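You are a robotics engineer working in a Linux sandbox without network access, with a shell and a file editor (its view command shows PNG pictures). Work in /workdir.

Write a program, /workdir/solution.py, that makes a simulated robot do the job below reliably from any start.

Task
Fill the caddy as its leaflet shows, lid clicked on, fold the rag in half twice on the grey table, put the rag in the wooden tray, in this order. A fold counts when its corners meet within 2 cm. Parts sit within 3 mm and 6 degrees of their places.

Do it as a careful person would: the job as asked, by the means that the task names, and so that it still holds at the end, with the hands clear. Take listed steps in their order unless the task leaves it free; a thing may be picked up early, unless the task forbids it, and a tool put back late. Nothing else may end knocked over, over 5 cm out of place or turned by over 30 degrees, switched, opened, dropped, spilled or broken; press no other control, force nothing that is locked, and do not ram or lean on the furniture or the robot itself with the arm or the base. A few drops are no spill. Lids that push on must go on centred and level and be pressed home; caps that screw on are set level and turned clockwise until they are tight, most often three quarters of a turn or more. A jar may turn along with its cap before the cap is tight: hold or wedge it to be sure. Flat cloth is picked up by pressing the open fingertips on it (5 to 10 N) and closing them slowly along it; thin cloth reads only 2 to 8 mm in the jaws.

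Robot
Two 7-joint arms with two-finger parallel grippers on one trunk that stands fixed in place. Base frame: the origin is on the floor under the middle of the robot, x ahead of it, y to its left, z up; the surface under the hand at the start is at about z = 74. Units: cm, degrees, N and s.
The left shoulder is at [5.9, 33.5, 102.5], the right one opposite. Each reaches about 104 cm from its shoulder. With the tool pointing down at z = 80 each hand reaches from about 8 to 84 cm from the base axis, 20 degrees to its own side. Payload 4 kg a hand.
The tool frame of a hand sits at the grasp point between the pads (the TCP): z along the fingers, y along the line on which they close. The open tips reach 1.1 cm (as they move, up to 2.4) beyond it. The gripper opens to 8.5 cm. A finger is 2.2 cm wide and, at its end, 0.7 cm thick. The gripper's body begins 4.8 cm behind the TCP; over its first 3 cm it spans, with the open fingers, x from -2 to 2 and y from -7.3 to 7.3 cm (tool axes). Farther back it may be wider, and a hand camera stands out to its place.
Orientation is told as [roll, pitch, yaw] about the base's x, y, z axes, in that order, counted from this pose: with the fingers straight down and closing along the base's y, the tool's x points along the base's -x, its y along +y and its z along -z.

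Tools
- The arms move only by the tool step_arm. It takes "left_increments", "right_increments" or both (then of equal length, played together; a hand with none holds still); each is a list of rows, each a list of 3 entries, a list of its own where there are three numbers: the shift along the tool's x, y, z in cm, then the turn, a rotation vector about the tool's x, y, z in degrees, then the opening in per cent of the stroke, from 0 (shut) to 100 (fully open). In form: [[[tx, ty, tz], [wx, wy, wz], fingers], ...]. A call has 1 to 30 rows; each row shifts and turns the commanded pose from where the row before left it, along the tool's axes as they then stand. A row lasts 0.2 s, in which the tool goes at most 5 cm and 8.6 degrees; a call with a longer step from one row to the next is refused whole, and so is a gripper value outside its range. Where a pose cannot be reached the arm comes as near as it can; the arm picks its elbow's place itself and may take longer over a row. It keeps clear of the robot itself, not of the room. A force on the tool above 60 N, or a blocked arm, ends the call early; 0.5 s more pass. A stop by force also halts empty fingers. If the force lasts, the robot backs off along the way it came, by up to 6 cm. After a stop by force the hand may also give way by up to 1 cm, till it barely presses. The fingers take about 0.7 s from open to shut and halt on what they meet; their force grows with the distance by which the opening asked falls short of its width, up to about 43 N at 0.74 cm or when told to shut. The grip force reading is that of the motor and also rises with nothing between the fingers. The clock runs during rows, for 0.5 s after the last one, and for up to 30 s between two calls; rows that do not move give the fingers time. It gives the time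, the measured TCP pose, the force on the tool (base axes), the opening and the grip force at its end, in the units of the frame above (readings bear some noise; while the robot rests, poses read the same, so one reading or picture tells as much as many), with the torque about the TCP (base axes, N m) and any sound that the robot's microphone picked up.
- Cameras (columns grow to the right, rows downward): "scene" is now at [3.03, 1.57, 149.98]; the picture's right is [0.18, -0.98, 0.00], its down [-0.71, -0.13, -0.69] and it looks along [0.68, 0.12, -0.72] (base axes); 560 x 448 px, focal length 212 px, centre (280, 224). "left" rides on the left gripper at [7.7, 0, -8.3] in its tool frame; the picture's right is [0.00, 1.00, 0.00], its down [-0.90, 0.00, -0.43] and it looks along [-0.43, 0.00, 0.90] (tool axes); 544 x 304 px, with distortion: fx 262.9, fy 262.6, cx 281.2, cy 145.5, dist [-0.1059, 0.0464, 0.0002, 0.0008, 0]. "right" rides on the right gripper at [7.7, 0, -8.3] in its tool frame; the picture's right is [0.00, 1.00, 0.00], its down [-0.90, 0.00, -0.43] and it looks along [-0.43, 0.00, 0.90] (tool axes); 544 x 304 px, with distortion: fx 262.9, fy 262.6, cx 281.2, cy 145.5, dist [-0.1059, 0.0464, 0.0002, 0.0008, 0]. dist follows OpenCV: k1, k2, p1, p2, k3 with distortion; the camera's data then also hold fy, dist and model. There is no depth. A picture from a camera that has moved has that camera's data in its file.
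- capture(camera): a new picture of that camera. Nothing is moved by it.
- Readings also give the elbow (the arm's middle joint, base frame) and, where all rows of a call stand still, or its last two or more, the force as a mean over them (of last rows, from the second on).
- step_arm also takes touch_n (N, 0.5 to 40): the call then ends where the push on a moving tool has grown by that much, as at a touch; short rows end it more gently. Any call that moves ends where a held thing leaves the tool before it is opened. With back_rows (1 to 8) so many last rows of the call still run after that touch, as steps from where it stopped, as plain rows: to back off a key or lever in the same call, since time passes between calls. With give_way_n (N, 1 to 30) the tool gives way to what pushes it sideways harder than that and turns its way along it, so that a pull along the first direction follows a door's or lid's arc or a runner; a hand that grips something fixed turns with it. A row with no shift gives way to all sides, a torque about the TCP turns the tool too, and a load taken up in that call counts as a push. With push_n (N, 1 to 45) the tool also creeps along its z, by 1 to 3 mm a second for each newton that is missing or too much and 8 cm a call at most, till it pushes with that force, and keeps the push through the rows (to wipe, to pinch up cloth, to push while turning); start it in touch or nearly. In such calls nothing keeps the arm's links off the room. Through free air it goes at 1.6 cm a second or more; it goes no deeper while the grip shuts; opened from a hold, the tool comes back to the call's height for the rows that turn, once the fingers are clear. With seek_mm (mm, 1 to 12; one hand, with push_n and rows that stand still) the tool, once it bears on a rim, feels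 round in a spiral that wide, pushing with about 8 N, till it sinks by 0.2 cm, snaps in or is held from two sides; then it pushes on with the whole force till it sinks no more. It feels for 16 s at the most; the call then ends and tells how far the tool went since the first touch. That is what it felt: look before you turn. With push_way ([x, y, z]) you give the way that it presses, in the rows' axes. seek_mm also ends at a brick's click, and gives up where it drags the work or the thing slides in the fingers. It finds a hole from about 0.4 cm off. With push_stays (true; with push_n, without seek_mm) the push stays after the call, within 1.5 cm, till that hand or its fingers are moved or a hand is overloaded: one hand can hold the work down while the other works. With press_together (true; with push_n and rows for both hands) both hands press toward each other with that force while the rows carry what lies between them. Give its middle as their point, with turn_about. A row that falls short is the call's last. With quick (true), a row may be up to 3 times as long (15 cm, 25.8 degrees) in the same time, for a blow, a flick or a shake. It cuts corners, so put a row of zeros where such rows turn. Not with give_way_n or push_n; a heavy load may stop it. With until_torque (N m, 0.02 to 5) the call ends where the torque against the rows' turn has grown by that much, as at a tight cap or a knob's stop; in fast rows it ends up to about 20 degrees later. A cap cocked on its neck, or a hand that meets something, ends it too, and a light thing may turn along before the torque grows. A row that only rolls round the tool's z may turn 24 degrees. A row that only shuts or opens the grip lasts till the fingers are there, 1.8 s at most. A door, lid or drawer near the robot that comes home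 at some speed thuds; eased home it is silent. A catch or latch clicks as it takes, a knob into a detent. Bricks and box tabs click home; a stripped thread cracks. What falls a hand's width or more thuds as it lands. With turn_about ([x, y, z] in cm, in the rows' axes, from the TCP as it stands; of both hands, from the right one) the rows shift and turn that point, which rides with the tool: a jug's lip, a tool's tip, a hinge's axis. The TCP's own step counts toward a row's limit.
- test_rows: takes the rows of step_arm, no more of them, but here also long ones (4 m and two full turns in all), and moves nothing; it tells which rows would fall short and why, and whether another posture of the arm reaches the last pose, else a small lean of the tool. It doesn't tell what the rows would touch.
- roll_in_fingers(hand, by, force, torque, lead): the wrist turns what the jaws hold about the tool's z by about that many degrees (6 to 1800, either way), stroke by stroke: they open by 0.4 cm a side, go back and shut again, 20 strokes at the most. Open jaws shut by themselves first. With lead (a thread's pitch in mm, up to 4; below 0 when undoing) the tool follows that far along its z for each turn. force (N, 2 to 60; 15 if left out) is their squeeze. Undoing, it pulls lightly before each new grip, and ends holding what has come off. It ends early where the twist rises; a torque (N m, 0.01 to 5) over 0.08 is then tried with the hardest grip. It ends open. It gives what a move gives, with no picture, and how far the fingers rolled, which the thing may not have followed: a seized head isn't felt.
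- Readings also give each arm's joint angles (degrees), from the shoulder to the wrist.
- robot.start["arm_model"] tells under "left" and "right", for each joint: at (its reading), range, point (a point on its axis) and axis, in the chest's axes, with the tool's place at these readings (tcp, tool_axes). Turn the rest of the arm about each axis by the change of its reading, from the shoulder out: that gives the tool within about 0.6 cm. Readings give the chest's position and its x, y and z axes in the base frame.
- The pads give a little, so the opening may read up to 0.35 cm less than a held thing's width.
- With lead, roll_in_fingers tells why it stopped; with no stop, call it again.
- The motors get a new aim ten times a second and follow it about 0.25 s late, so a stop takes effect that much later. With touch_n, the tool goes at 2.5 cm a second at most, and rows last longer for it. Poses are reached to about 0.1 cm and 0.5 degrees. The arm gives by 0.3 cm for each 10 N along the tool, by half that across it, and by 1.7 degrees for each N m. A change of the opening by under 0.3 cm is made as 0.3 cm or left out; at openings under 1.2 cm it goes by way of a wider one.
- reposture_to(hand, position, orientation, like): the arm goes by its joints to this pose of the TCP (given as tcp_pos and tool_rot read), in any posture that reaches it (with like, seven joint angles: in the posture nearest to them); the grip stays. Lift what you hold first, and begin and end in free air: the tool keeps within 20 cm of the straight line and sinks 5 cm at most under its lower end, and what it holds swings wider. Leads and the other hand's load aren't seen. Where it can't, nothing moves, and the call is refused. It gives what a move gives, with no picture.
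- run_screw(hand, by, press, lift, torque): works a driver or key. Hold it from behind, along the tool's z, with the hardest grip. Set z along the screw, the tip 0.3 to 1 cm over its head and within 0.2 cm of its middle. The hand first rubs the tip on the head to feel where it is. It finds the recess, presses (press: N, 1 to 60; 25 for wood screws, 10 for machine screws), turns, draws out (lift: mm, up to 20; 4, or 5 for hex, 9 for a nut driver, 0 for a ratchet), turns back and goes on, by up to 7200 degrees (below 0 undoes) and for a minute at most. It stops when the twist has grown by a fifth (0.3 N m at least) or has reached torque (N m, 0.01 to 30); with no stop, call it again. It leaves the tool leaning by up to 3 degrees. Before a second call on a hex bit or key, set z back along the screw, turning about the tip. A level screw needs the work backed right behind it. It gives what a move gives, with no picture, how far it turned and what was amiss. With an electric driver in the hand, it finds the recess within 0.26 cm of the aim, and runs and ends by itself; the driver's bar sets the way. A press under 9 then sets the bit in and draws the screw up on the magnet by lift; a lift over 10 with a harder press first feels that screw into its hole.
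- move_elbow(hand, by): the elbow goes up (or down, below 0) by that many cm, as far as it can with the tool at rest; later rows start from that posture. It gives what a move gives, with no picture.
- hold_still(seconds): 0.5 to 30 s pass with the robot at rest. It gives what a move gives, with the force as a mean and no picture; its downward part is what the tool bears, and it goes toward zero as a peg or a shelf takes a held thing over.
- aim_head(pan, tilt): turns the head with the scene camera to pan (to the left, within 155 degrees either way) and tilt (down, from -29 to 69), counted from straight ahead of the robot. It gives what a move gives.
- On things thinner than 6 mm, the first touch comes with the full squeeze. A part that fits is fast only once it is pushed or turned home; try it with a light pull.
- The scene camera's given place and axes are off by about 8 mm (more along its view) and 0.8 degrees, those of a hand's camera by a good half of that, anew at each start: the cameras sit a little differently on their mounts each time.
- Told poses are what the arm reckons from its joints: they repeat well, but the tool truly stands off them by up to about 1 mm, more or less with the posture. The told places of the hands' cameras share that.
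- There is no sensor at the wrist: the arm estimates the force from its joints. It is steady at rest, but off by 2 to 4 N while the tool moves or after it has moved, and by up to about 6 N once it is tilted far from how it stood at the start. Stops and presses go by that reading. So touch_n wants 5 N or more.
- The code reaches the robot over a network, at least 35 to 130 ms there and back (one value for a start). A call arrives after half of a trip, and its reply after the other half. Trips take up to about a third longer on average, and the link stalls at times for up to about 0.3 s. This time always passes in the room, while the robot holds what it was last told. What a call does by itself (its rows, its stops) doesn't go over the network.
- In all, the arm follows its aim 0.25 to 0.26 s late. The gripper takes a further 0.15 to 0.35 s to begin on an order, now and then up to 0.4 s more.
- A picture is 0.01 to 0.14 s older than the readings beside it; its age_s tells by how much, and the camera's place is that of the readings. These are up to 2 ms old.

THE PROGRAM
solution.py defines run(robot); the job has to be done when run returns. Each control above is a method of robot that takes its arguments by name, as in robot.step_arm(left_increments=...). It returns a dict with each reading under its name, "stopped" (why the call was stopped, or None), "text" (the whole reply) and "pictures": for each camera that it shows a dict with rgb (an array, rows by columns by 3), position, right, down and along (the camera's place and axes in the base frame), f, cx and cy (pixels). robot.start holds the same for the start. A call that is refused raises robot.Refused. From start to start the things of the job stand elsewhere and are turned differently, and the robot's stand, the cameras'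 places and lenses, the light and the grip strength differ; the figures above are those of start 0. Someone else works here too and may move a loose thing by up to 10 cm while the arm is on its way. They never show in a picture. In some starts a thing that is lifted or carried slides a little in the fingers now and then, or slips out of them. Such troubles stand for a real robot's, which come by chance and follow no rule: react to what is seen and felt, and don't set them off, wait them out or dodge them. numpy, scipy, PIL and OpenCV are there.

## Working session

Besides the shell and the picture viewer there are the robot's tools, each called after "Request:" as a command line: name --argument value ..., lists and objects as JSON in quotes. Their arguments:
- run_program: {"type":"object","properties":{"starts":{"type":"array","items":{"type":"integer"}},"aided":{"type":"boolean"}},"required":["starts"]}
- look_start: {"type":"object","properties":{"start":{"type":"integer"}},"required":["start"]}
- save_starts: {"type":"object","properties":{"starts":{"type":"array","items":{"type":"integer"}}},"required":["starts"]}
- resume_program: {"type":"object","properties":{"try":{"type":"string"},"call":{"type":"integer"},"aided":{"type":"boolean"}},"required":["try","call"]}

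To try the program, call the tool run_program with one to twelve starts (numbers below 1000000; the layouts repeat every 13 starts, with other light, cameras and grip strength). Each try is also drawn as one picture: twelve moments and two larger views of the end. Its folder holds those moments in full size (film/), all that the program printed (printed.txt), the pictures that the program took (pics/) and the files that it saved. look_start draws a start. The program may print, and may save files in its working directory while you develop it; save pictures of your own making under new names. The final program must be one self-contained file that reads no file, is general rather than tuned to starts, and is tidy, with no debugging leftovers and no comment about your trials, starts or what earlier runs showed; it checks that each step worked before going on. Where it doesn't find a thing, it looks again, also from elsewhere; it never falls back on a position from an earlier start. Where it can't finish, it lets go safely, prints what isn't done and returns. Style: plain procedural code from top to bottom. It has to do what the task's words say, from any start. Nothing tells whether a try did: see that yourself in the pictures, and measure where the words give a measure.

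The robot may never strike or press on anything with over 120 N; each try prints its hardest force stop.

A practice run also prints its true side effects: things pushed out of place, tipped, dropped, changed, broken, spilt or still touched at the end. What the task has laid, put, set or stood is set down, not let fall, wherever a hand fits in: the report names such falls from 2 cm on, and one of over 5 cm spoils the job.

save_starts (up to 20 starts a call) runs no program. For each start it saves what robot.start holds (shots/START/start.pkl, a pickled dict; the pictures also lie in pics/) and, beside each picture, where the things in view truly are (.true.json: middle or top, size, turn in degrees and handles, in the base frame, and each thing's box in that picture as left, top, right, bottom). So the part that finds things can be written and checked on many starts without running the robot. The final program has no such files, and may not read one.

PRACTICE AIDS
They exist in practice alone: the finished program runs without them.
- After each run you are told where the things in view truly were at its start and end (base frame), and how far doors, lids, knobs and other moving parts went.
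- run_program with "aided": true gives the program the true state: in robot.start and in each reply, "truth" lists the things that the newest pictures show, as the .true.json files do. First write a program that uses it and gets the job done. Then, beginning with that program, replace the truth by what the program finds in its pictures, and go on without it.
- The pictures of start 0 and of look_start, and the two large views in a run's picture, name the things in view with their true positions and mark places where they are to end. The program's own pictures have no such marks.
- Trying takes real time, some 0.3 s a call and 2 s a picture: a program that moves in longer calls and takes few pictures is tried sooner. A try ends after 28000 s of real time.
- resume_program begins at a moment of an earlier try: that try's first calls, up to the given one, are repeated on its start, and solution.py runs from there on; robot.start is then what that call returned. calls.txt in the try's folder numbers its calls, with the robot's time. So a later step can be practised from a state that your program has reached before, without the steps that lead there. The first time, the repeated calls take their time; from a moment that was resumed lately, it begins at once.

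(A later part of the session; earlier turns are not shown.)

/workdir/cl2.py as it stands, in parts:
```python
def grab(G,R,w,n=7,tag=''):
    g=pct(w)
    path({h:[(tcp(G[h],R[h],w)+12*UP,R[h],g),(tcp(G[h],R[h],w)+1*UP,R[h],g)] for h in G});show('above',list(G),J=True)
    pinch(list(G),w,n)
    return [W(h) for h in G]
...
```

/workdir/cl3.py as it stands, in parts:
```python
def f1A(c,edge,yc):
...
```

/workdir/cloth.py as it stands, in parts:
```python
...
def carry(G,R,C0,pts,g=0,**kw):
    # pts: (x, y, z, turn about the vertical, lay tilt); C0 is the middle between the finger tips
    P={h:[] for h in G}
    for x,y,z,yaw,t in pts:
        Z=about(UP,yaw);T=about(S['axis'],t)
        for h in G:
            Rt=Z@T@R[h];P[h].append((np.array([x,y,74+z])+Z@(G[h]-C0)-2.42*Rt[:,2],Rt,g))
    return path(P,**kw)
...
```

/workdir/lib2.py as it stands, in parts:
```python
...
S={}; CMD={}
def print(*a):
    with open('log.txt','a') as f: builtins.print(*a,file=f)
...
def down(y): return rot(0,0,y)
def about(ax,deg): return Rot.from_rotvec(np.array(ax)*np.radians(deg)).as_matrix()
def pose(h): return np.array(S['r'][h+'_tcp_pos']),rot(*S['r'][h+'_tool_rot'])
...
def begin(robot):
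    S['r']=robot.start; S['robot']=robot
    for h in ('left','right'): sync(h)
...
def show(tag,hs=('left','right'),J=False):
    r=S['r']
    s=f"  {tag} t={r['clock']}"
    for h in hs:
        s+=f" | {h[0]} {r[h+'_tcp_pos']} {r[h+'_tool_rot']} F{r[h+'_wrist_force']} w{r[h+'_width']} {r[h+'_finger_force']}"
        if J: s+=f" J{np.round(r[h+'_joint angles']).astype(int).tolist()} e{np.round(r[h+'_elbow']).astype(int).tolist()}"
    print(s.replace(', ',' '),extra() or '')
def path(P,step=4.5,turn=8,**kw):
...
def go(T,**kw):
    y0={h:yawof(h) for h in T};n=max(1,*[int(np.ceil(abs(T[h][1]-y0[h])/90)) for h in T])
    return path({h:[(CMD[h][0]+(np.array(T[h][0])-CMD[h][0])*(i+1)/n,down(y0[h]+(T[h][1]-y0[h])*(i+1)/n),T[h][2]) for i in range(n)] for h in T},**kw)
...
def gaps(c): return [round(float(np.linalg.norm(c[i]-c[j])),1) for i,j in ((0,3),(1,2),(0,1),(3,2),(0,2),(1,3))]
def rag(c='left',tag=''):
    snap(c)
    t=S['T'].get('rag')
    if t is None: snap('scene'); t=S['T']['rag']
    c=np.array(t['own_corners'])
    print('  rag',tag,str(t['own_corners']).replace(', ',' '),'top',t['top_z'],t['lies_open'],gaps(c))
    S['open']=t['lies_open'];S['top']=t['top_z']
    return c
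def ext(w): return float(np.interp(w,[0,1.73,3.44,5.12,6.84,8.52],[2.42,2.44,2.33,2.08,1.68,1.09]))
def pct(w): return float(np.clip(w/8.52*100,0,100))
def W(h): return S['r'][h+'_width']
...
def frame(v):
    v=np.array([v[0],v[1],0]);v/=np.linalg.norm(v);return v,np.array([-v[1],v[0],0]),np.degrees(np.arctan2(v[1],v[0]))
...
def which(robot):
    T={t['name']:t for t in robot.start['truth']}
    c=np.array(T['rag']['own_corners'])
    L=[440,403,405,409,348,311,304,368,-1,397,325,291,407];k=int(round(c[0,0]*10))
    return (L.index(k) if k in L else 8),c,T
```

Request:
run_program --starts '[1,2,3,4,5,6,7,9,10,11,12,17]' --aided true

```text
start 1: the program ran to its end; ended at 80 s after 28 calls; force stops 0; side effects: none; picture: runs/017_start1/film.png
truly, at the start (base frame, cm): paste caddy middle [46.6, -33.9, 75.4], turned 108.0 degrees; paste jar middle [66.6, -29.0, 77.0], turned 3.0 degrees; sponge damper middle [69.1, -39.9, 75.7], turned -18.0 degrees; round brush middle [59.5, -38.5, 75.9], turned -86.0 degrees; jar lid middle [70.6, -48.4, 74.7], turned 173.0 degrees; rag middle [56.9, -2.7, 74.1], its own corners [[40.3, 15.1, 74.1], [42.6, -21.0, 74.1], [72.6, -19.9, 74.1], [70.3, 16.2, 74.3]], 100% lying open; grey table top [65.3, -4.0, 74.0], turned -90.0 degrees; wooden tray top [54.3, 31.5, 74.5], turned -90.0 degrees; brush rest middle [59.2, -37.1, 74.9], turned -86.0 degrees; wooden tray middle [54.3, 31.5, 75.5], turned -90.0 degrees; leaflet middle [83.3, -3.4, 87.3], turned -89.0 degrees
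truly, at the end (base frame, cm): paste caddy middle [46.6, -33.9, 75.4], turned 108.0 degrees; paste jar middle [66.6, -29.0, 77.0], turned 3.0 degrees; sponge damper middle [69.1, -39.9, 75.7], turned -18.0 degrees; round brush middle [59.5, -38.5, 75.9], turned -86.0 degrees; jar lid middle [70.6, -48.4, 74.7], turned 173.0 degrees; rag middle [49.1, -1.3, 74.8], its own corners [[38.4, -6.9, 74.1], [41.3, -6.7, 74.1], [39.6, -6.2, 74.1], [39.6, -8.0, 74.1]], 26% lying open; grey table top [65.3, -4.0, 74.0], turned -90.0 degrees; wooden tray top [54.3, 31.5, 74.5], turned -90.0 degrees; leaflet middle [83.3, -3.4, 87.3], turned -89.0 degrees; brush rest middle [59.2, -37.1, 74.9], turned -86.0 degrees; wooden tray middle [54.3, 31.5, 75.5], turned -90.0 degrees

start 2: the program ran to its end; ended at 96 s after 28 calls; force stops 0; side effects: none; picture: runs/017_start2/film.png
truly, at the start (base frame, cm): paste caddy middle [48.2, -24.2, 75.4], turned -96.0 degrees; paste jar middle [66.5, -21.1, 77.0], turned 37.0 degrees; sponge damper middle [75.7, -18.0, 75.7], turned 22.0 degrees; round brush middle [59.0, -21.1, 75.9], turned -84.0 degrees; jar lid middle [76.2, -33.6, 74.7], turned 78.0 degrees; rag middle [54.5, 4.2, 74.1], its own corners [[40.5, 24.2, 74.1], [37.7, -12.0, 74.1], [67.6, -15.1, 74.1], [70.4, 21.0, 74.3]], 100% lying open; grey table top [65.3, 6.0, 74.0], turned -90.0 degrees; wooden tray top [54.3, 41.5, 74.5], turned -90.0 degrees; brush rest middle [58.6, -19.6, 74.9], turned -84.0 degrees
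truly, at the end (base frame, cm): paste caddy middle [48.2, -24.2, 75.4], turned -96.0 degrees; paste jar middle [66.5, -21.1, 77.0], turned 37.0 degrees; sponge damper middle [75.7, -18.0, 75.7], turned 22.0 degrees; round brush middle [59.0, -21.1, 75.9], turned -84.0 degrees; jar lid middle [76.2, -33.6, 74.7], turned 78.0 degrees; rag middle [48.3, 4.5, 74.4], its own corners [[39.2, -3.5, 74.1], [40.0, -2.0, 74.1], [39.3, -1.5, 74.2], [39.4, -2.8, 74.1]], 28% lying open; grey table top [65.3, 6.0, 74.0], turned -90.0 degrees; wooden tray top [54.3, 41.5, 74.5], turned -90.0 degrees; brush rest middle [58.6, -19.6, 74.9], turned -84.0 degrees; leaflet middle [84.1, 16.4, 87.3], turned -86.0 degrees; wooden tray middle [54.3, 41.5, 75.5], turned -90.0 degrees

start 3: the program ran to its end; ended at 84 s after 28 calls; force stops 0; side effects: none; picture: runs/017_start3/film.png
truly, at the start (base frame, cm): paste caddy middle [45.9, -30.1, 75.4], turned -63.0 degrees; paste jar middle [67.7, -31.6, 77.0], turned 69.0 degrees; sponge damper middle [80.6, -36.9, 75.7], turned -163.0 degrees; round brush middle [60.0, -30.7, 75.9], turned -80.0 degrees; jar lid middle [69.1, -44.3, 74.7], turned 120.0 degrees; rag middle [56.0, 3.4, 74.1], its own corners [[40.9, 22.5, 74.1], [40.2, -13.7, 74.1], [70.2, -15.1, 74.1], [70.9, 21.1, 74.3]], 100% lying open; grey table top [65.3, 1.0, 74.0], turned -90.0 degrees; wooden tray top [54.3, 36.5, 74.5], turned -90.0 degrees; brush rest middle [59.6, -29.3, 74.9], turned -80.0 degrees; wooden tray middle [54.3, 36.5, 75.5], turned -90.0 degrees; leaflet middle [83.9, 7.4, 87.3], turned -91.0 degrees
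truly, at the end (base frame, cm): paste caddy middle [45.9, -30.1, 75.4], turned -63.0 degrees; paste jar middle [67.7, -31.6, 77.0], turned 69.0 degrees; sponge damper middle [80.6, -36.9, 75.7], turned -163.0 degrees; round brush middle [60.0, -30.7, 75.9], turned -80.0 degrees; jar lid middle [69.1, -44.3, 74.7], turned 120.0 degrees; rag middle [48.7, 3.2, 74.7], its own corners [[39.3, -4.2, 74.1], [40.4, -1.4, 74.1], [39.3, -3.2, 74.1], [39.7, -3.6, 74.1]], 25% lying open; grey table top [65.3, 1.0, 74.0], turned -90.0 degrees; wooden tray top [54.3, 36.5, 74.5], turned -90.0 degrees; leaflet middle [83.9, 7.4, 87.3], turned -91.0 degrees; brush rest middle [59.6, -29.3, 74.9], turned -80.0 degrees; wooden tray middle [54.3, 36.5, 75.5], turned -90.0 degrees

start 4: the program ran to its end; ended at 81 s after 28 calls; force stops 0; side effects: none; picture: runs/017_start4/film.png
truly, at the start (base frame, cm): paste caddy middle [37.7, -38.2, 75.4], turned 91.0 degrees; paste jar middle [52.9, -26.2, 77.0], turned 166.0 degrees; sponge damper middle [58.3, -37.6, 75.7], turned -145.0 degrees; round brush middle [50.0, -41.5, 75.9], turned -89.0 degrees; jar lid middle [68.3, -46.8, 74.7], turned -25.0 degrees; rag middle [51.4, -1.0, 74.1], its own corners [[34.8, 16.9, 74.1], [37.0, -19.3, 74.1], [67.1, -18.3, 74.1], [64.8, 17.8, 74.3]], 100% lying open; grey table top [60.3, -4.0, 74.0], turned -90.0 degrees; wooden tray top [49.3, 31.5, 74.5], turned -90.0 degrees; brush rest middle [49.8, -40.0, 74.9], turned -89.0 degrees
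truly, at the end (base frame, cm): paste caddy middle [37.7, -38.2, 75.4], turned 91.0 degrees; paste jar middle [52.9, -26.2, 77.0], turned 166.0 degrees; sponge damper middle [58.3, -37.6, 75.7], turned -145.0 degrees; round brush middle [50.0, -41.5, 75.9], turned -89.0 degrees; jar lid middle [68.3, -46.8, 74.7], turned -25.0 degrees; rag middle [43.2, -2.4, 74.5], its own corners [[34.3, -10.5, 74.2], [35.0, -7.5, 74.1], [34.3, -8.9, 74.1], [34.7, -10.3, 74.1]], 27% lying open; grey table top [60.3, -4.0, 74.0], turned -90.0 degrees; wooden tray top [49.3, 31.5, 74.5], turned -90.0 degrees; leaflet middle [78.1, 3.1, 87.3], turned -92.0 degrees; wooden tray middle [49.3, 31.5, 75.5], turned -90.0 degrees; brush rest middle [49.8, -40.0, 74.9], turned -89.0 degrees

start 5: the program ran to its end; ended at 84 s after 28 calls; force stops 0; side effects: none; picture: runs/017_start5/film.png
truly, at the start (base frame, cm): paste caddy middle [40.8, -48.3, 75.4], turned -2.0 degrees; paste jar middle [63.2, -32.7, 77.0], turned -65.0 degrees; sponge damper middle [71.5, -43.0, 75.7], turned 75.0 degrees; round brush middle [56.3, -37.5, 75.9], turned -87.0 degrees; jar lid middle [55.1, -50.5, 74.7], turned -12.0 degrees; rag middle [49.8, -7.5, 74.1], its own corners [[31.1, 8.1, 74.1], [37.9, -27.4, 74.1], [67.5, -22.7, 74.1], [60.8, 12.9, 74.3]], 100% lying open; grey table top [60.3, -4.0, 74.0], turned -90.0 degrees; wooden tray top [49.3, 31.5, 74.5], turned -90.0 degrees; brush rest middle [56.0, -36.0, 74.9], turned -87.0 degrees
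truly, at the end (base frame, cm): paste caddy middle [40.8, -48.3, 75.4], turned -2.0 degrees; paste jar middle [63.2, -32.7, 77.0], turned -65.0 degrees; sponge damper middle [71.5, -43.0, 75.7], turned 75.0 degrees; round brush middle [56.3, -37.5, 75.9], turned -87.0 degrees; jar lid middle [55.1, -50.5, 74.7], turned -12.0 degrees; rag middle [41.7, 0.2, 74.7], its own corners [[35.0, -11.6, 74.1], [36.8, -11.8, 74.1], [29.1, 2.9, 74.1], [29.9, 7.1, 74.4]], 35% lying open; grey table top [60.3, -4.0, 74.0], turned -90.0 degrees; wooden tray top [49.3, 31.5, 74.5], turned -90.0 degrees; leaflet middle [78.2, 7.6, 87.3], turned -88.0 degrees; brush rest middle [56.0, -36.0, 74.9], turned -87.0 degrees; wooden tray middle [49.3, 31.5, 75.5], turned -90.0 degrees

start 6: the program ran to its end; ended at 75 s after 28 calls; force stops 0; side effects: none; picture: runs/017_start6/film.png
truly, at the start (base frame, cm): paste caddy middle [34.9, -36.4, 75.4], turned -76.0 degrees; paste jar middle [56.5, -43.9, 77.0], turned 159.0 degrees; sponge damper middle [48.9, -49.3, 75.7], turned 84.0 degrees; round brush middle [51.8, -30.7, 75.9], turned -109.0 degrees; jar lid middle [70.3, -31.9, 74.7], turned -17.0 degrees; rag middle [46.5, -6.0, 74.1], its own corners [[30.4, 12.3, 74.1], [31.6, -23.9, 74.1], [61.6, -23.8, 74.1], [60.4, 12.5, 74.3]], 100% lying open; grey table top [55.3, -4.0, 74.0], turned -90.0 degrees; wooden tray top [44.3, 31.5, 74.5], turned -90.0 degrees; brush rest middle [52.1, -29.2, 74.9], turned -109.0 degrees; leaflet middle [72.6, 1.4, 87.3], turned -87.0 degrees
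truly, at the end (base frame, cm): paste caddy middle [34.9, -36.4, 75.4], turned -76.0 degrees; paste jar middle [56.5, -43.9, 77.0], turned 159.0 degrees; sponge damper middle [48.9, -49.3, 75.7], turned 84.0 degrees; round brush middle [51.8, -30.7, 75.9], turned -109.0 degrees; jar lid middle [70.3, -31.9, 74.7], turned -17.0 degrees; rag middle [38.3, -1.3, 74.6], its own corners [[28.3, -7.6, 74.4], [29.3, -6.7, 74.1], [28.4, -7.3, 74.2], [28.8, -5.9, 74.4]], 26% lying open; grey table top [55.3, -4.0, 74.0], turned -90.0 degrees; wooden tray top [44.3, 31.5, 74.5], turned -90.0 degrees; leaflet middle [72.6, 1.4, 87.3], turned -87.0 degrees; brush rest middle [52.1, -29.2, 74.9], turned -109.0 degrees; wooden tray middle [44.3, 31.5, 75.5], turned -90.0 degrees

start 7: the program ran to its end; ended at 72 s after 28 calls; force stops 0; side effects: none; picture: runs/017_start7/film.png
truly, at the start (base frame, cm): paste caddy middle [42.2, -37.1, 75.4], turned -98.0 degrees; paste jar middle [69.2, -37.2, 77.0], turned -102.0 degrees; sponge damper middle [78.5, -35.5, 75.7], turned 82.0 degrees; round brush middle [60.6, -34.1, 75.9], turned -71.0 degrees; jar lid middle [68.1, -47.2, 74.7], turned -97.0 degrees; rag middle [50.2, -5.3, 74.1], its own corners [[36.8, 15.0, 74.1], [33.0, -21.0, 74.1], [62.8, -24.9, 74.1], [66.5, 11.0, 74.3]], 100% lying open; grey table top [60.3, -4.0, 74.0], turned -90.0 degrees; wooden tray top [49.3, 31.5, 74.5], turned -90.0 degrees; brush rest middle [59.9, -32.8, 74.9], turned -71.0 degrees; wooden tray middle [49.3, 31.5, 75.5], turned -90.0 degrees; leaflet middle [77.3, -3.6, 87.3], turned -91.0 degrees
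truly, at the end (base frame, cm): paste caddy middle [42.2, -37.1, 75.4], turned -98.0 degrees; paste jar middle [69.2, -37.2, 77.0], turned -102.0 degrees; sponge damper middle [78.5, -35.5, 75.7], turned 82.0 degrees; round brush middle [60.6, -34.1, 75.9], turned -71.0 degrees; jar lid middle [68.1, -47.2, 74.7], turned -97.0 degrees; rag middle [39.3, 1.7, 75.4], its own corners [[38.7, 12.2, 74.2], [41.9, -10.9, 74.3], [42.8, -11.1, 74.1], [38.8, 11.2, 74.1]], 28% lying open; grey table top [60.3, -4.0, 74.0], turned -90.0 degrees; wooden tray top [49.3, 31.5, 74.5], turned -90.0 degrees; leaflet middle [77.3, -3.6, 87.3], turned -91.0 degrees; brush rest middle [59.9, -32.8, 74.9], turned -71.0 degrees; wooden tray middle [49.3, 31.5, 75.5], turned -90.0 degrees

start 9: the program ran to its end; ended at 86 s after 28 calls; force stops 0; side effects: none; picture: runs/017_start9/film.png
truly, at the start (base frame, cm): paste caddy middle [47.0, -28.0, 75.4], turned -72.0 degrees; paste jar middle [75.1, -22.7, 77.0], turned -108.0 degrees; sponge damper middle [66.7, -17.1, 75.7], turned -170.0 degrees; round brush middle [63.6, -31.2, 75.9], turned -125.0 degrees; jar lid middle [80.5, -33.9, 74.7], turned -42.0 degrees; rag middle [55.8, 8.2, 74.1], its own corners [[39.7, 26.5, 74.1], [40.9, -9.7, 74.1], [71.0, -9.5, 74.1], [69.8, 26.6, 74.3]], 100% lying open; grey table top [65.3, 6.0, 74.0], turned -90.0 degrees; wooden tray top [54.3, 41.5, 74.5], turned -90.0 degrees; leaflet middle [84.2, 18.6, 87.3], turned -87.0 degrees; brush rest middle [64.3, -29.9, 74.9], turned -125.0 degrees; wooden tray middle [54.3, 41.5, 75.5], turned -90.0 degrees
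truly, at the end (base frame, cm): paste caddy middle [47.0, -28.0, 75.4], turned -72.0 degrees; paste jar middle [75.1, -22.7, 77.0], turned -108.0 degrees; sponge damper middle [66.7, -17.1, 75.7], turned -170.0 degrees; round brush middle [63.6, -31.2, 75.9], turned -125.0 degrees; jar lid middle [80.5, -33.9, 74.7], turned -42.0 degrees; rag middle [46.5, 7.8, 74.7], its own corners [[37.1, 3.8, 74.1], [36.7, 5.1, 74.1], [34.0, 11.4, 74.1], [36.5, 7.9, 75.3]], 30% lying open; grey table top [65.3, 6.0, 74.0], turned -90.0 degrees; wooden tray top [54.3, 41.5, 74.5], turned -90.0 degrees; leaflet middle [84.2, 18.6, 87.3], turned -87.0 degrees; brush rest middle [64.3, -29.9, 74.9], turned -125.0 degrees; wooden tray middle [54.3, 41.5, 75.5], turned -90.0 degrees

start 10: the program ran to its end; ended at 83 s after 28 calls; force stops 0; side effects: none; picture: runs/017_start10/film.png
truly, at the start (base frame, cm): paste caddy middle [40.3, -34.6, 75.4], turned -56.0 degrees; paste jar middle [64.2, -27.8, 77.0], turned -100.0 degrees; sponge damper middle [69.5, -37.4, 75.7], turned -107.0 degrees; round brush middle [54.0, -28.5, 75.9], turned -90.0 degrees; jar lid middle [59.9, -37.3, 74.7], turned -167.0 degrees; rag middle [48.5, 6.7, 74.1], its own corners [[32.5, 25.1, 74.1], [33.6, -11.1, 74.1], [63.6, -11.1, 74.1], [62.5, 25.1, 74.3]], 100% lying open; grey table top [60.3, 6.0, 74.0], turned -90.0 degrees; wooden tray top [49.3, 41.5, 74.5], turned -90.0 degrees; leaflet middle [77.8, 0.9, 87.3], turned -91.0 degrees; brush rest middle [53.8, -27.0, 74.9], turned -90.0 degrees
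truly, at the end (base frame, cm): paste caddy middle [40.3, -34.6, 75.4], turned -56.0 degrees; paste jar middle [64.2, -27.8, 77.0], turned -100.0 degrees; sponge damper middle [69.5, -37.4, 75.7], turned -107.0 degrees; round brush middle [54.0, -28.5, 75.9], turned -90.0 degrees; jar lid middle [59.9, -37.3, 74.7], turned -167.0 degrees; rag middle [41.9, 8.9, 75.0], its own corners [[30.6, 4.8, 74.1], [39.4, 6.9, 74.4], [40.2, 7.2, 74.1], [31.2, 9.2, 74.1]], 27% lying open; grey table top [60.3, 6.0, 74.0], turned -90.0 degrees; wooden tray top [49.3, 41.5, 74.5], turned -90.0 degrees; leaflet middle [77.8, 0.9, 87.3], turned -91.0 degrees; brush rest middle [53.8, -27.0, 74.9], turned -90.0 degrees; wooden tray middle [49.3, 41.5, 75.5], turned -90.0 degrees

start 11: the program ran to its end; ended at 74 s after 28 calls; force stops 0; side effects: none; picture: runs/017_start11/film.png
truly, at the start (base frame, cm): paste caddy middle [36.8, -35.0, 75.4], turned 83.0 degrees; paste jar middle [55.7, -26.0, 77.0], turned 168.0 degrees; sponge damper middle [61.2, -40.3, 75.7], turned -16.0 degrees; round brush middle [51.5, -38.7, 75.9], turned -89.0 degrees; jar lid middle [64.6, -29.1, 74.7], turned -86.0 degrees; rag middle [45.3, -2.2, 74.1], its own corners [[29.1, 16.0, 74.1], [30.6, -20.2, 74.1], [60.6, -19.8, 74.1], [59.1, 16.3, 74.3]], 100% lying open; grey table top [55.3, -4.0, 74.0], turned -90.0 degrees; wooden tray top [44.3, 31.5, 74.5], turned -90.0 degrees; brush rest middle [51.3, -37.2, 74.9], turned -89.0 degrees; leaflet middle [72.6, 8.0, 87.3], turned -89.0 degrees
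truly, at the end (base frame, cm): paste caddy middle [36.8, -35.0, 75.4], turned 83.0 degrees; paste jar middle [55.7, -26.0, 77.0], turned 168.0 degrees; sponge damper middle [61.2, -40.3, 75.7], turned -16.0 degrees; round brush middle [51.5, -38.7, 75.9], turned -89.0 degrees; jar lid middle [64.6, -29.1, 74.7], turned -86.0 degrees; rag middle [38.3, 3.0, 75.9], its own corners [[37.4, -0.1, 74.1], [40.6, 1.2, 74.2], [41.7, 0.6, 74.1], [38.9, 3.6, 74.1]], 15% lying open; grey table top [55.3, -4.0, 74.0], turned -90.0 degrees; wooden tray top [44.3, 31.5, 74.5], turned -90.0 degrees; leaflet middle [72.6, 8.0, 87.3], turned -89.0 degrees; brush rest middle [51.3, -37.2, 74.9], turned -89.0 degrees; wooden tray middle [44.3, 31.5, 75.5], turned -90.0 degrees

start 12: the program ran to its end; ended at 84 s after 28 calls; force stops 0; side effects: paste rag on the floor; picture: runs/017_start12/film.png
truly, at the start (base frame, cm): paste caddy middle [45.8, -38.8, 75.4], turned -86.0 degrees; paste jar middle [48.4, -21.0, 77.0], turned 62.0 degrees; sponge damper middle [70.3, -26.4, 75.7], turned 23.0 degrees; round brush middle [59.5, -31.5, 75.9], turned -124.0 degrees; jar lid middle [83.8, -26.3, 74.7], turned 64.0 degrees; rag middle [55.8, 4.6, 74.1], its own corners [[40.7, 23.7, 74.1], [40.0, -12.5, 74.1], [70.0, -13.9, 74.1], [70.7, 22.3, 74.3]], 100% lying open; grey table top [65.3, 1.0, 74.0], turned -90.0 degrees; wooden tray top [54.3, 36.5, 74.5], turned -90.0 degrees; leaflet middle [83.6, 7.9, 87.3], turned -89.0 degrees; brush rest middle [60.2, -30.2, 74.9], turned -124.0 degrees; wooden tray middle [54.3, 36.5, 75.5], turned -90.0 degrees
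truly, at the end (base frame, cm): paste caddy middle [45.8, -38.8, 75.4], turned -86.0 degrees; paste jar middle [48.4, -21.0, 77.0], turned 62.0 degrees; sponge damper middle [70.3, -26.4, 75.7], turned 23.0 degrees; round brush middle [59.5, -31.5, 75.9], turned -124.0 degrees; jar lid middle [83.8, -26.3, 74.7], turned 64.0 degrees; rag middle [29.2, 11.7, 2.5], its own corners [[31.2, 10.3, 3.0], [22.3, 13.3, 5.2], [18.5, 16.8, 4.3], [22.0, 16.2, 0.7]], 34% lying open; grey table top [65.3, 1.0, 74.0], turned -90.0 degrees; wooden tray top [54.3, 36.5, 74.5], turned -90.0 degrees; leaflet middle [83.6, 7.9, 87.3], turned -89.0 degrees; brush rest middle [60.2, -30.2, 74.9], turned -124.0 degrees; wooden tray middle [54.3, 36.5, 75.5], turned -90.0 degrees

start 17: the program ran to its end; ended at 71 s after 28 calls; force stops 0; side effects: none; picture: runs/017_start17/film.png
truly, at the start (base frame, cm): paste caddy middle [37.7, -38.2, 75.4], turned 91.0 degrees; paste jar middle [52.9, -26.2, 77.0], turned 166.0 degrees; sponge damper middle [58.3, -37.6, 75.7], turned -145.0 degrees; round brush middle [50.0, -41.5, 75.9], turned -89.0 degrees; jar lid middle [68.3, -46.8, 74.7], turned -25.0 degrees; rag middle [51.4, -1.0, 74.1], its own corners [[34.8, 16.9, 74.1], [37.0, -19.3, 74.1], [67.1, -18.3, 74.1], [64.8, 17.8, 74.3]], 100% lying open; grey table top [60.3, -4.0, 74.0], turned -90.0 degrees; wooden tray top [49.3, 31.5, 74.5], turned -90.0 degrees; brush rest middle [49.8, -40.0, 74.9], turned -89.0 degrees
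truly, at the end (base frame, cm): paste caddy middle [37.7, -38.2, 75.4], turned 91.0 degrees; paste jar middle [52.9, -26.2, 77.0], turned 166.0 degrees; sponge damper middle [58.3, -37.6, 75.7], turned -145.0 degrees; round brush middle [50.0, -41.5, 75.9], turned -89.0 degrees; jar lid middle [68.3, -46.8, 74.7], turned -25.0 degrees; rag middle [34.8, 0.4, 75.5], its own corners [[34.1, 10.4, 74.1], [42.1, -4.0, 74.2], [42.8, -3.9, 74.1], [35.2, 9.1, 74.1]], 19% lying open; grey table top [60.3, -4.0, 74.0], turned -90.0 degrees; wooden tray top [49.3, 31.5, 74.5], turned -90.0 degrees; leaflet middle [78.1, 3.1, 87.3], turned -92.0 degrees; brush rest middle [49.8, -40.0, 74.9], turned -89.0 degrees; wooden tray middle [49.3, 31.5, 75.5], turned -90.0 degrees
```

```bash
cd /workdir && cat > lg.sh <<'EOF'
#!/bin/bash
for d in $(ls -d runs/$1_start* | sort -t t -k3 -n); do grep -hE '^(=|!!)' $d/log.txt | cut -c1-${2:-170}; done
EOF
chmod +x lg.sh; ./lg.sh 017
```

```text
== start 1 {'inner': 0.6, 'w': 4.5}
= fold1A [0.48, 0.4] [-0.4  0.9  0.1] [-0.4  0.8  0.2] 75.4 open side 3.8
= in [2.  1.9 1.9 2. ] [0.4, 0.32] [0.2, 0.32] 
= hang (-2.5 +1.0 -0.5) (+1.1 -0.8 +1.2) (+1.1 -0.4 -0.6) (+0.3 +0.1 -0.1) z -16.4
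= end  (-1.3 +0.0 +0.0) (+1.6 +0.2 +0.0) (-0.1 +0.8 +0.0) (-0.1 -1.0 +0.0) MAX 2.9 top 77.5 0.26
== start 2 {'inner': 0.6, 'w': 4.5}
= fold1A [0.26, 0.23] [-0.7  0.7  0.1] [-0.2  0.7  0.2] 75.5 open side 3.8
= in [1.8 1.8 1.9 2.1] [0.23, 0.26] [0.23, 0.23] 
= hang (-2.6 -1.0 +0.0) (+2.3 +0.5 +0.4) (+1.7 +1.0 -0.3) (-1.4 -0.6 -0.1) z -16.5
= end  (-0.3 -1.0 -0.0) (+0.5 +0.5 -0.0) (-0.2 +1.0 +0.1) (-0.1 -0.3 -0.0) MAX 2.0 top 76.1 0.28
== start 3 {'inner': 0.9, 'w': 4.5}
= fold1A [0.29, 0.2] [-0.6  0.8  0.1] [-0.3  0.8  0.2] 75.5 open side 3.7
= in [2.1 2.  2.  2.1] [0.29, 0.36] [0.23, 0.36] 
= hang (-3.1 +0.1 -0.3) (+2.7 -0.5 +0.8) (+2.7 -0.3 -0.5) (-2.2 +0.7 -0.1) z -16.2
= end  (-0.4 -1.1 +0.0) (+0.7 +1.7 +0.0) (-0.4 -0.1 +0.0) (+0.0 -0.5 +0.0) MAX 3.0 top 76.8 0.25
== start 4 {'inner': 0.9, 'w': 4.5}
= fold1A [0.22, 0.25] [-0.7  0.8  0.2] [-0.3  0.6  0.2] 75.5 open side 4.0
= in [1.7 2.1 2.1 1.7] [0.22, 0.29] [0.14, 0.25] 
= hang (-1.7 -0.8 +0.0) (+1.3 +1.4 +0.2) (+1.2 +0.4 -0.2) (-0.9 -1.1 +0.0) z -16.6
= end  (-0.3 -1.2 +0.1) (+0.4 +1.8 -0.0) (-0.3 +0.4 -0.0) (+0.1 -1.0 -0.0) MAX 3.1 top 77.2 0.27
== start 5 {'inner': 1.2, 'w': 4.5}
= fold1A [0.29, 0.24] [-0.6  0.9  0.1] [-0.2  0.7  0.2] 75.5 open side 3.9
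= in [2.1 2.4 2.1 1.8] [0.79, 0.29] [0.67, 0.24] 
= hang (-1.5 -6.4 +1.0) (+0.1 -6.2 +2.2) (+5.4 +6.9 -1.5) (-4.0 +5.7 -1.5) z -17.4
= end  (+2.3 -8.2 -0.1) (+4.1 -8.5 -0.1) (-3.6 +6.2 -0.1) (-2.8 +10.4 +0.2) MAX 20.1 top 77.8 0.35
== start 6 {'inner': 0.9, 'w': 5.2}
= fold1A [0.23, 0.2] [-0.7  0.7  0.1] [-0.3  0.6  0.2] 75.4 open side 4.0
= in [2.3 2.4 2.4 2.5] [0.13, 0.33] [0.13, 0.33] 
= hang (-3.2 -0.5 -0.1) (+1.4 +0.6 +0.2) (+1.9 -0.7 -0.2) (-0.0 +0.7 +0.1) z -16.3
= end  (-0.4 -0.7 +0.1) (+0.6 +0.2 -0.2) (-0.3 -0.4 -0.1) (+0.1 +1.0 +0.1) MAX 1.8 top 77.3 0.26
== start 7 {'gap': 0.9}
= fold1A [0.23, 0.23] [-0.6  0.8  0.1] [-0.2  0.6  0.2] 75.5 open side 4.0
!! stopped in row 3 (right hand): the held thing left the tool; the commanded pose is now the measured one ['stopped in row 3 (right hand): the held thing left the tool; 
= in [2.3 2.2 2.  2.3] [0.96, 0.81] [0.83, 0.75] 
= hang (-13.9 +0.1 +0.0) (+13.0 -0.5 +0.1) (+13.8 -0.2 -0.1) (-13.0 +0.6 -0.1) z -18.8
= end  (-1.8 +11.8 +0.0) (+1.4 -11.2 +0.1) (+2.2 -11.4 -0.1) (-1.8 +10.8 -0.1) MAX 23.7 top 79.3 0.28
== start 9 {'gap': 0.9}
= fold1A [0.24, 0.24] [-0.6  0.8  0.1] [-0.3  0.6  0.2] 75.5 open side 4.1
!! stopped in row 6 (right hand): the held thing left the tool; the commanded pose is now the measured one ['stopped in row 6 (right hand): the held thing left the tool; 
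= in [1.9 1.9 1.4 1.9] [0.96, 1.2] [0.8, 1.2] 
= hang (-3.4 -0.2 +0.0) (+3.1 -1.1 +0.0) (+3.5 +1.1 +0.0) (-3.2 +0.2 +0.0) z -18.9
= end  (+1.0 -3.2 -0.3) (+0.6 -1.9 -0.3) (-2.1 +4.4 -0.3) (+0.4 +0.9 +0.9) MAX 8.2 top 77.2 0.3
== start 10 {'gap': 0.7}
= fold1A [0.19, 0.19] [-0.6  1.   0.1] [-0.4  0.6  0.2] 75.5 open side 4.0
= in [2.3 2.4 2.4 2. ] [0.57, 0.57] [0.49, 0.51] 
= hang (-2.9 -0.4 +0.0) (+1.4 -0.6 +0.7) (+1.6 -0.5 -0.6) (-0.1 +1.4 -0.1) z -17.1
!! stopped in row 16 (right hand): the held thing left the tool; the commanded pose is now the measured one ['stopped in row 16 (right hand): the held thing left the tool
= end  (-4.8 -2.2 -0.1) (+4.0 -0.1 +0.2) (+4.9 +0.2 -0.1) (-4.2 +2.2 -0.1) MAX 9.9 top 79.3 0.27
== start 11 {'gap': 0.7}
= fold1A [0.32, 0.4] [-0.6  0.9  0.1] [-0.4  0.8  0.2] 75.4 open side 4.0
= in [2.1 2.1 2.2 2.1] [0.8, 0.72] [0.64, 0.6] 
= hang (-2.5 -0.5 -0.1) (+1.3 -0.5 +0.8) (+1.5 -0.6 -0.4) (-0.4 +1.6 -0.2) z -17.0
!! stopped in row 11 (right hand): the held thing left the tool; the commanded pose is now the measured one ['stopped in row 11 (right hand): the held thing left the tool
= end  (-2.2 -1.4 -0.0) (+1.0 -0.1 +0.1) (+2.1 -0.7 -0.0) (-0.8 +2.3 -0.0) MAX 4.4 top 79.0 0.15
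== start 12 {'w': 7, 'gap': 1.0}
= fold1A [0.25, 0.45] [-0.5  0.8  0.2] [-0.3  0.8  0.2] 75.4 open side 3.9
!! stopped in row 3 (right hand): the held thing left the tool; the commanded pose is now the measured one ['stopped in row 3 (right hand): the held thing left the tool; 
= in [3. 3. 3. 3.] [1.0, 1.32] [0.95, 1.12] 
= hang (-13.0 -1.3 +0.0) (+12.4 +0.7 +0.1) (+13.1 +1.1 -0.1) (-12.5 -0.4 -0.1) z -18.8
!! stopped in row 16 (left hand): the held thing left the tool; the commanded pose is now the measured one ['stopped in row 16 (left hand): the held thing left the tool; 
= end  (+7.7 -3.9 -0.3) (-1.2 -0.9 +1.9) (-5.0 +2.6 +1.0) (-1.5 +2.0 -2.6) MAX 14.3 top 7.6 0.34
== start 17 {'w': 7, 'gap': 1.0}
= fold1A [0.24, 0.19] [-0.7  0.9  0.1] [-0.2  0.6  0.2] 75.4 open side 4.0
!! stopped in row 3 (right hand): the held thing left the tool; the commanded pose is now the measured one ['stopped in row 3 (right hand): the held thing left the tool; 
= in [3.2 3.1 3.  3. ] [0.88, 0.83] [0.83, 0.8] 
= hang (-12.3 -1.1 +0.0) (+11.5 +0.5 +0.1) (+12.3 +0.9 -0.1) (-11.5 -0.3 -0.1) z -18.8
= end  (-4.4 +7.5 -0.0) (+3.6 -6.9 +0.1) (+4.2 -6.8 -0.0) (-3.3 +6.2 -0.0) MAX 16.7 top 79.3 0.19
```

```bash
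cd /workdir && cat > cl4.py <<'EOF'
def classic(c,edge,yc,d=4.5,w=4.5,io=1.8,ic=2.3,tilt=15,zb=1.4,zr=2.,back=.8):
    e=c[0]+c[3]-c[1]-c[2];ex,ey,a=frame([e[1],-e[0]]);m=(c[0]+c[3])/2;m[2]=74;s=(c[1]+c[2])/2;s[2]=74
    R={'left':about(ey,6)@down(a+180),'right':about(ey,-6)@down(a)}
    G={'right':m+io*ex-d*ey,'left':m+(14.6-ic)*ex-d*ey};g=pct(w)
    go({'right':(G['right']-24*ey-3*ex+18*UP,a+360,g),'left':(G['left']+18*UP,a+180,g)})
    ws=grab(G,R,w);C=(G['left']+G['right'])/2;S['axis']=ex
    B=np.array([-ey,ex,UP])
    def held(c): 
        p,Rr=pose('right');t=p+2.42*Rr[:,2]
        return ' '.join(str(B@(c[i]-t)) for i in (0,3))
    def st(tag):
        c=rag('right');print('= '+tag,' '.join(str(B@(x-s)) for x in c),max(gaps(c)),S['top']);return c
    print('= pinch',ws,held(rag('right')))
    L=(m-s)@ey;U=L/2-d-1.4;f=-ey
    def P(u,z,t=0): return (*(C+(u-d)*f)[:2],z,0,t)
    carry(G,R,C,[P(d+1.4,2)]+[P(L/2-(U-.8)*np.cos(t),.8+(U-.8)*np.sin(t)) for t in np.radians([30,60,90])],step=1.5);show('top',J=True)
    print('= top',[W(h) for h in G],held(rag('right')))
    ue=L-d-1.4-back
    carry(G,R,C,[P(L/2-(U-.8)*np.cos(t),.8+(U-.8)*np.sin(t)) for t in np.radians([120,145])]+[P(ue,zr)],step=1.2);show('laid',J=True)
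    st('laid')
    carry(G,R,C,[P(ue+.7,zr)]*3,g=pct(2));carry(G,R,C,[P(ue+2,zr)]*3,g=pct(5));st('open')
    def Q(u,z,t,wd):
        Rs={h:about(ex,t)@R[h] for h in G};o={}
        for h in G:
            y=Rs[h][:,1]*np.sign(Rs[h][:,1]@f)
            o[h]=(G[h]+(u-d)*f+z*UP+y*wd/2-ext(wd)*Rs[h][:,2],Rs[h],pct(wd))
        return o
    def sweep(L,**kw):
        qs=[Q(*x) for x in L];path({h:[q[h] for q in qs] for h in G},**kw)
    sweep([(ue-1.5,zr,-tilt,6),(ue-1.5,zb,-tilt,6),(ue+3,zb,-tilt,6)],step=.7);st('brush')
    sweep([(ue+7,zb+.3,-tilt,6),(ue+9,zb+2,-tilt,6)],step=.7);show('brushed',J=True)
    path({h:[(CMD[h][0]+UP*8,CMD[h][1],pct(6))] for h in G})
    return st('END')
EOF
cat > main.py <<'EOF'
def run(robot):
    import os
    begin(robot);k=int(os.getcwd().split('start')[-1])
    s,c,T=which(robot)
    edge=T['grey table']['top'][0]-29;yc=T['grey table']['top'][1]
    kw={1:dict(),3:dict(zb=1.),4:dict(zb=2),6:dict(d=3.7),10:dict(d=2.7,w=4.2),11:dict(d=2.,w=4.5)}[k]
    print('== start',k,kw)
    c=f1A(c,edge,yc);c=classic(c,edge,yc,**kw)
EOF
cat lib2.py cloth.py cl2.py cl3.py cl4.py main.py > solution.py; python3 mock.py 1; python3 - <<'EOF'
exec(open('/workdir/lib2.py').read())
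import builtins
builtins.print((about([1,0,0],-15)@down(0))[:,2])
EOF
```

```text
mock ok 1 48.6
[ 0.  -0.3 -1. ]
```

Request:
run_program --starts '[1,3,4,6,10,11]' --aided true

```text
start 1: the program ran to its end; ended at 76 s after 29 calls; force stops 0; side effects: none; picture: runs/018_start1/film.png
truly, at the start (base frame, cm): paste caddy middle [46.6, -33.9, 75.4], turned 108.0 degrees; paste jar middle [66.6, -29.0, 77.0], turned 3.0 degrees; sponge damper middle [69.1, -39.9, 75.7], turned -18.0 degrees; round brush middle [59.5, -38.5, 75.9], turned -86.0 degrees; jar lid middle [70.6, -48.4, 74.7], turned 173.0 degrees; rag middle [56.9, -2.7, 74.1], its own corners [[40.3, 15.1, 74.1], [42.6, -21.0, 74.1], [72.6, -19.9, 74.1], [70.3, 16.2, 74.3]], 100% lying open; grey table top [65.3, -4.0, 74.0], turned -90.0 degrees; wooden tray top [54.3, 31.5, 74.5], turned -90.0 degrees; brush rest middle [59.2, -37.1, 74.9], turned -86.0 degrees; wooden tray middle [54.3, 31.5, 75.5], turned -90.0 degrees; leaflet middle [83.3, -3.4, 87.3], turned -89.0 degrees
truly, at the end (base frame, cm): paste caddy middle [46.6, -33.9, 75.4], turned 108.0 degrees; paste jar middle [66.6, -29.0, 77.0], turned 3.0 degrees; sponge damper middle [69.1, -39.9, 75.7], turned -18.0 degrees; round brush middle [59.5, -38.5, 75.9], turned -86.0 degrees; jar lid middle [70.6, -48.4, 74.7], turned 173.0 degrees; rag middle [47.4, -14.0, 74.6], its own corners [[40.8, -15.9, 75.0], [38.7, -17.7, 74.3], [39.1, -19.0, 74.1], [41.7, -15.4, 74.7]], 24% lying open; grey table top [65.3, -4.0, 74.0], turned -90.0 degrees; brush rest middle [59.2, -37.1, 74.9], turned -86.0 degrees; leaflet middle [83.3, -3.4, 87.3], turned -89.0 degrees

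start 3: the program ran to its end; ended at 84 s after 29 calls; force stops 0; side effects: none; picture: runs/018_start3/film.png
truly, at the start (base frame, cm): paste caddy middle [45.9, -30.1, 75.4], turned -63.0 degrees; paste jar middle [67.7, -31.6, 77.0], turned 69.0 degrees; sponge damper middle [80.6, -36.9, 75.7], turned -163.0 degrees; round brush middle [60.0, -30.7, 75.9], turned -80.0 degrees; jar lid middle [69.1, -44.3, 74.7], turned 120.0 degrees; rag middle [56.0, 3.4, 74.1], its own corners [[40.9, 22.5, 74.1], [40.2, -13.7, 74.1], [70.2, -15.1, 74.1], [70.9, 21.1, 74.3]], 100% lying open; grey table top [65.3, 1.0, 74.0], turned -90.0 degrees; wooden tray top [54.3, 36.5, 74.5], turned -90.0 degrees; brush rest middle [59.6, -29.3, 74.9], turned -80.0 degrees; wooden tray middle [54.3, 36.5, 75.5], turned -90.0 degrees; leaflet middle [83.9, 7.4, 87.3], turned -91.0 degrees
truly, at the end (base frame, cm): paste caddy middle [45.9, -30.1, 75.4], turned -63.0 degrees; paste jar middle [67.7, -31.6, 77.0], turned 69.0 degrees; sponge damper middle [80.6, -36.9, 75.7], turned -163.0 degrees; round brush middle [60.0, -30.7, 75.9], turned -80.0 degrees; jar lid middle [69.1, -44.3, 74.7], turned 120.0 degrees; rag middle [47.6, -10.7, 74.7], its own corners [[40.5, -12.1, 75.0], [39.4, -16.8, 74.3], [39.6, -17.7, 74.1], [44.4, -8.0, 74.5]], 24% lying open; grey table top [65.3, 1.0, 74.0], turned -90.0 degrees; wooden tray top [54.3, 36.5, 74.5], turned -90.0 degrees; brush rest middle [59.6, -29.3, 74.9], turned -80.0 degrees; leaflet middle [83.9, 7.4, 87.3], turned -91.0 degrees

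start 4: the program ran to its end; ended at 80 s after 29 calls; force stops 0; side effects: none; picture: runs/018_start4/film.png
truly, at the start (base frame, cm): paste caddy middle [37.7, -38.2, 75.4], turned 91.0 degrees; paste jar middle [52.9, -26.2, 77.0], turned 166.0 degrees; sponge damper middle [58.3, -37.6, 75.7], turned -145.0 degrees; round brush middle [50.0, -41.5, 75.9], turned -89.0 degrees; jar lid middle [68.3, -46.8, 74.7], turned -25.0 degrees; rag middle [51.4, -1.0, 74.1], its own corners [[34.8, 16.9, 74.1], [37.0, -19.3, 74.1], [67.1, -18.3, 74.1], [64.8, 17.8, 74.3]], 100% lying open; grey table top [60.3, -4.0, 74.0], turned -90.0 degrees; wooden tray top [49.3, 31.5, 74.5], turned -90.0 degrees; brush rest middle [49.8, -40.0, 74.9], turned -89.0 degrees
truly, at the end (base frame, cm): paste caddy middle [37.7, -38.2, 75.4], turned 91.0 degrees; paste jar middle [52.9, -26.2, 77.0], turned 166.0 degrees; sponge damper middle [58.3, -37.6, 75.7], turned -145.0 degrees; round brush middle [50.0, -41.5, 75.9], turned -89.0 degrees; jar lid middle [68.3, -46.8, 74.7], turned -25.0 degrees; rag middle [43.6, -11.0, 74.6], its own corners [[36.1, -13.1, 74.6], [34.7, -16.7, 74.3], [35.4, -18.1, 74.1], [49.2, -5.0, 76.3]], 23% lying open; grey table top [60.3, -4.0, 74.0], turned -90.0 degrees; wooden tray top [49.3, 31.5, 74.5], turned -90.0 degrees; brush rest middle [49.8, -40.0, 74.9], turned -89.0 degrees; leaflet middle [78.1, 3.1, 87.3], turned -92.0 degrees

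start 6: the program ran to its end; ended at 76 s after 29 calls; force stops 0; side effects: none; picture: runs/018_start6/film.png
truly, at the start (base frame, cm): paste caddy middle [34.9, -36.4, 75.4], turned -76.0 degrees; paste jar middle [56.5, -43.9, 77.0], turned 159.0 degrees; sponge damper middle [48.9, -49.3, 75.7], turned 84.0 degrees; round brush middle [51.8, -30.7, 75.9], turned -109.0 degrees; jar lid middle [70.3, -31.9, 74.7], turned -17.0 degrees; rag middle [46.5, -6.0, 74.1], its own corners [[30.4, 12.3, 74.1], [31.6, -23.9, 74.1], [61.6, -23.8, 74.1], [60.4, 12.5, 74.3]], 100% lying open; grey table top [55.3, -4.0, 74.0], turned -90.0 degrees; wooden tray top [44.3, 31.5, 74.5], turned -90.0 degrees; brush rest middle [52.1, -29.2, 74.9], turned -109.0 degrees; leaflet middle [72.6, 1.4, 87.3], turned -87.0 degrees
truly, at the end (base frame, cm): paste caddy middle [34.9, -36.4, 75.4], turned -76.0 degrees; paste jar middle [56.5, -43.9, 77.0], turned 159.0 degrees; sponge damper middle [48.9, -49.3, 75.7], turned 84.0 degrees; round brush middle [51.8, -30.7, 75.9], turned -109.0 degrees; jar lid middle [70.3, -31.9, 74.7], turned -17.0 degrees; rag middle [38.1, -12.4, 74.5], its own corners [[32.8, -25.9, 74.1], [30.2, -16.6, 74.3], [31.0, -17.8, 74.1], [33.1, -24.0, 74.7]], 32% lying open; grey table top [55.3, -4.0, 74.0], turned -90.0 degrees; wooden tray top [44.3, 31.5, 74.5], turned -90.0 degrees; brush rest middle [52.1, -29.2, 74.9], turned -109.0 degrees; leaflet middle [72.6, 1.4, 87.3], turned -87.0 degrees

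start 10: the program ran to its end; ended at 83 s after 29 calls; force stops 0; side effects: none; picture: runs/018_start10/film.png
truly, at the start (base frame, cm): paste caddy middle [40.3, -34.6, 75.4], turned -56.0 degrees; paste jar middle [64.2, -27.8, 77.0], turned -100.0 degrees; sponge damper middle [69.5, -37.4, 75.7], turned -107.0 degrees; round brush middle [54.0, -28.5, 75.9], turned -90.0 degrees; jar lid middle [59.9, -37.3, 74.7], turned -167.0 degrees; rag middle [48.5, 6.7, 74.1], its own corners [[32.5, 25.1, 74.1], [33.6, -11.1, 74.1], [63.6, -11.1, 74.1], [62.5, 25.1, 74.3]], 100% lying open; grey table top [60.3, 6.0, 74.0], turned -90.0 degrees; wooden tray top [49.3, 41.5, 74.5], turned -90.0 degrees; leaflet middle [77.8, 0.9, 87.3], turned -91.0 degrees; brush rest middle [53.8, -27.0, 74.9], turned -90.0 degrees
truly, at the end (base frame, cm): paste caddy middle [40.3, -34.6, 75.4], turned -56.0 degrees; paste jar middle [64.2, -27.8, 77.0], turned -100.0 degrees; sponge damper middle [69.5, -37.4, 75.7], turned -107.0 degrees; round brush middle [54.0, -28.5, 75.9], turned -90.0 degrees; jar lid middle [59.9, -37.3, 74.7], turned -167.0 degrees; rag middle [43.8, -4.3, 74.7], its own corners [[35.5, -15.7, 75.0], [35.1, -8.6, 74.3], [35.6, -9.5, 74.1], [37.4, -7.1, 74.7]], 30% lying open; grey table top [60.3, 6.0, 74.0], turned -90.0 degrees; brush rest middle [53.8, -27.0, 74.9], turned -90.0 degrees; leaflet middle [77.8, 0.9, 87.3], turned -91.0 degrees

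start 11: the program ran to its end; ended at 82 s after 29 calls; force stops 0; side effects: none; picture: runs/018_start11/film.png
truly, at the start (base frame, cm): paste caddy middle [36.8, -35.0, 75.4], turned 83.0 degrees; paste jar middle [55.7, -26.0, 77.0], turned 168.0 degrees; sponge damper middle [61.2, -40.3, 75.7], turned -16.0 degrees; round brush middle [51.5, -38.7, 75.9], turned -89.0 degrees; jar lid middle [64.6, -29.1, 74.7], turned -86.0 degrees; rag middle [45.3, -2.2, 74.1], its own corners [[29.1, 16.0, 74.1], [30.6, -20.2, 74.1], [60.6, -19.8, 74.1], [59.1, 16.3, 74.3]], 100% lying open; grey table top [55.3, -4.0, 74.0], turned -90.0 degrees; wooden tray top [44.3, 31.5, 74.5], turned -90.0 degrees; brush rest middle [51.3, -37.2, 74.9], turned -89.0 degrees; leaflet middle [72.6, 8.0, 87.3], turned -89.0 degrees
truly, at the end (base frame, cm): paste caddy middle [33.2, -42.0, 75.4], turned 84.0 degrees; paste jar middle [55.7, -26.0, 77.0], turned 168.0 degrees; sponge damper middle [61.2, -40.3, 75.7], turned -16.0 degrees; round brush middle [51.5, -38.7, 75.9], turned -89.0 degrees; jar lid middle [64.6, -29.1, 74.7], turned -86.0 degrees; rag middle [38.2, -10.2, 74.6], its own corners [[31.0, -22.5, 74.1], [30.2, -17.1, 74.3], [30.4, -18.2, 74.1], [45.3, -5.0, 76.0]], 29% lying open; grey table top [55.3, -4.0, 74.0], turned -90.0 degrees; wooden tray top [44.3, 31.5, 74.5], turned -90.0 degrees; brush rest middle [51.3, -37.2, 74.9], turned -89.0 degrees; leaflet middle [72.6, 8.0, 87.3], turned -89.0 degrees
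```

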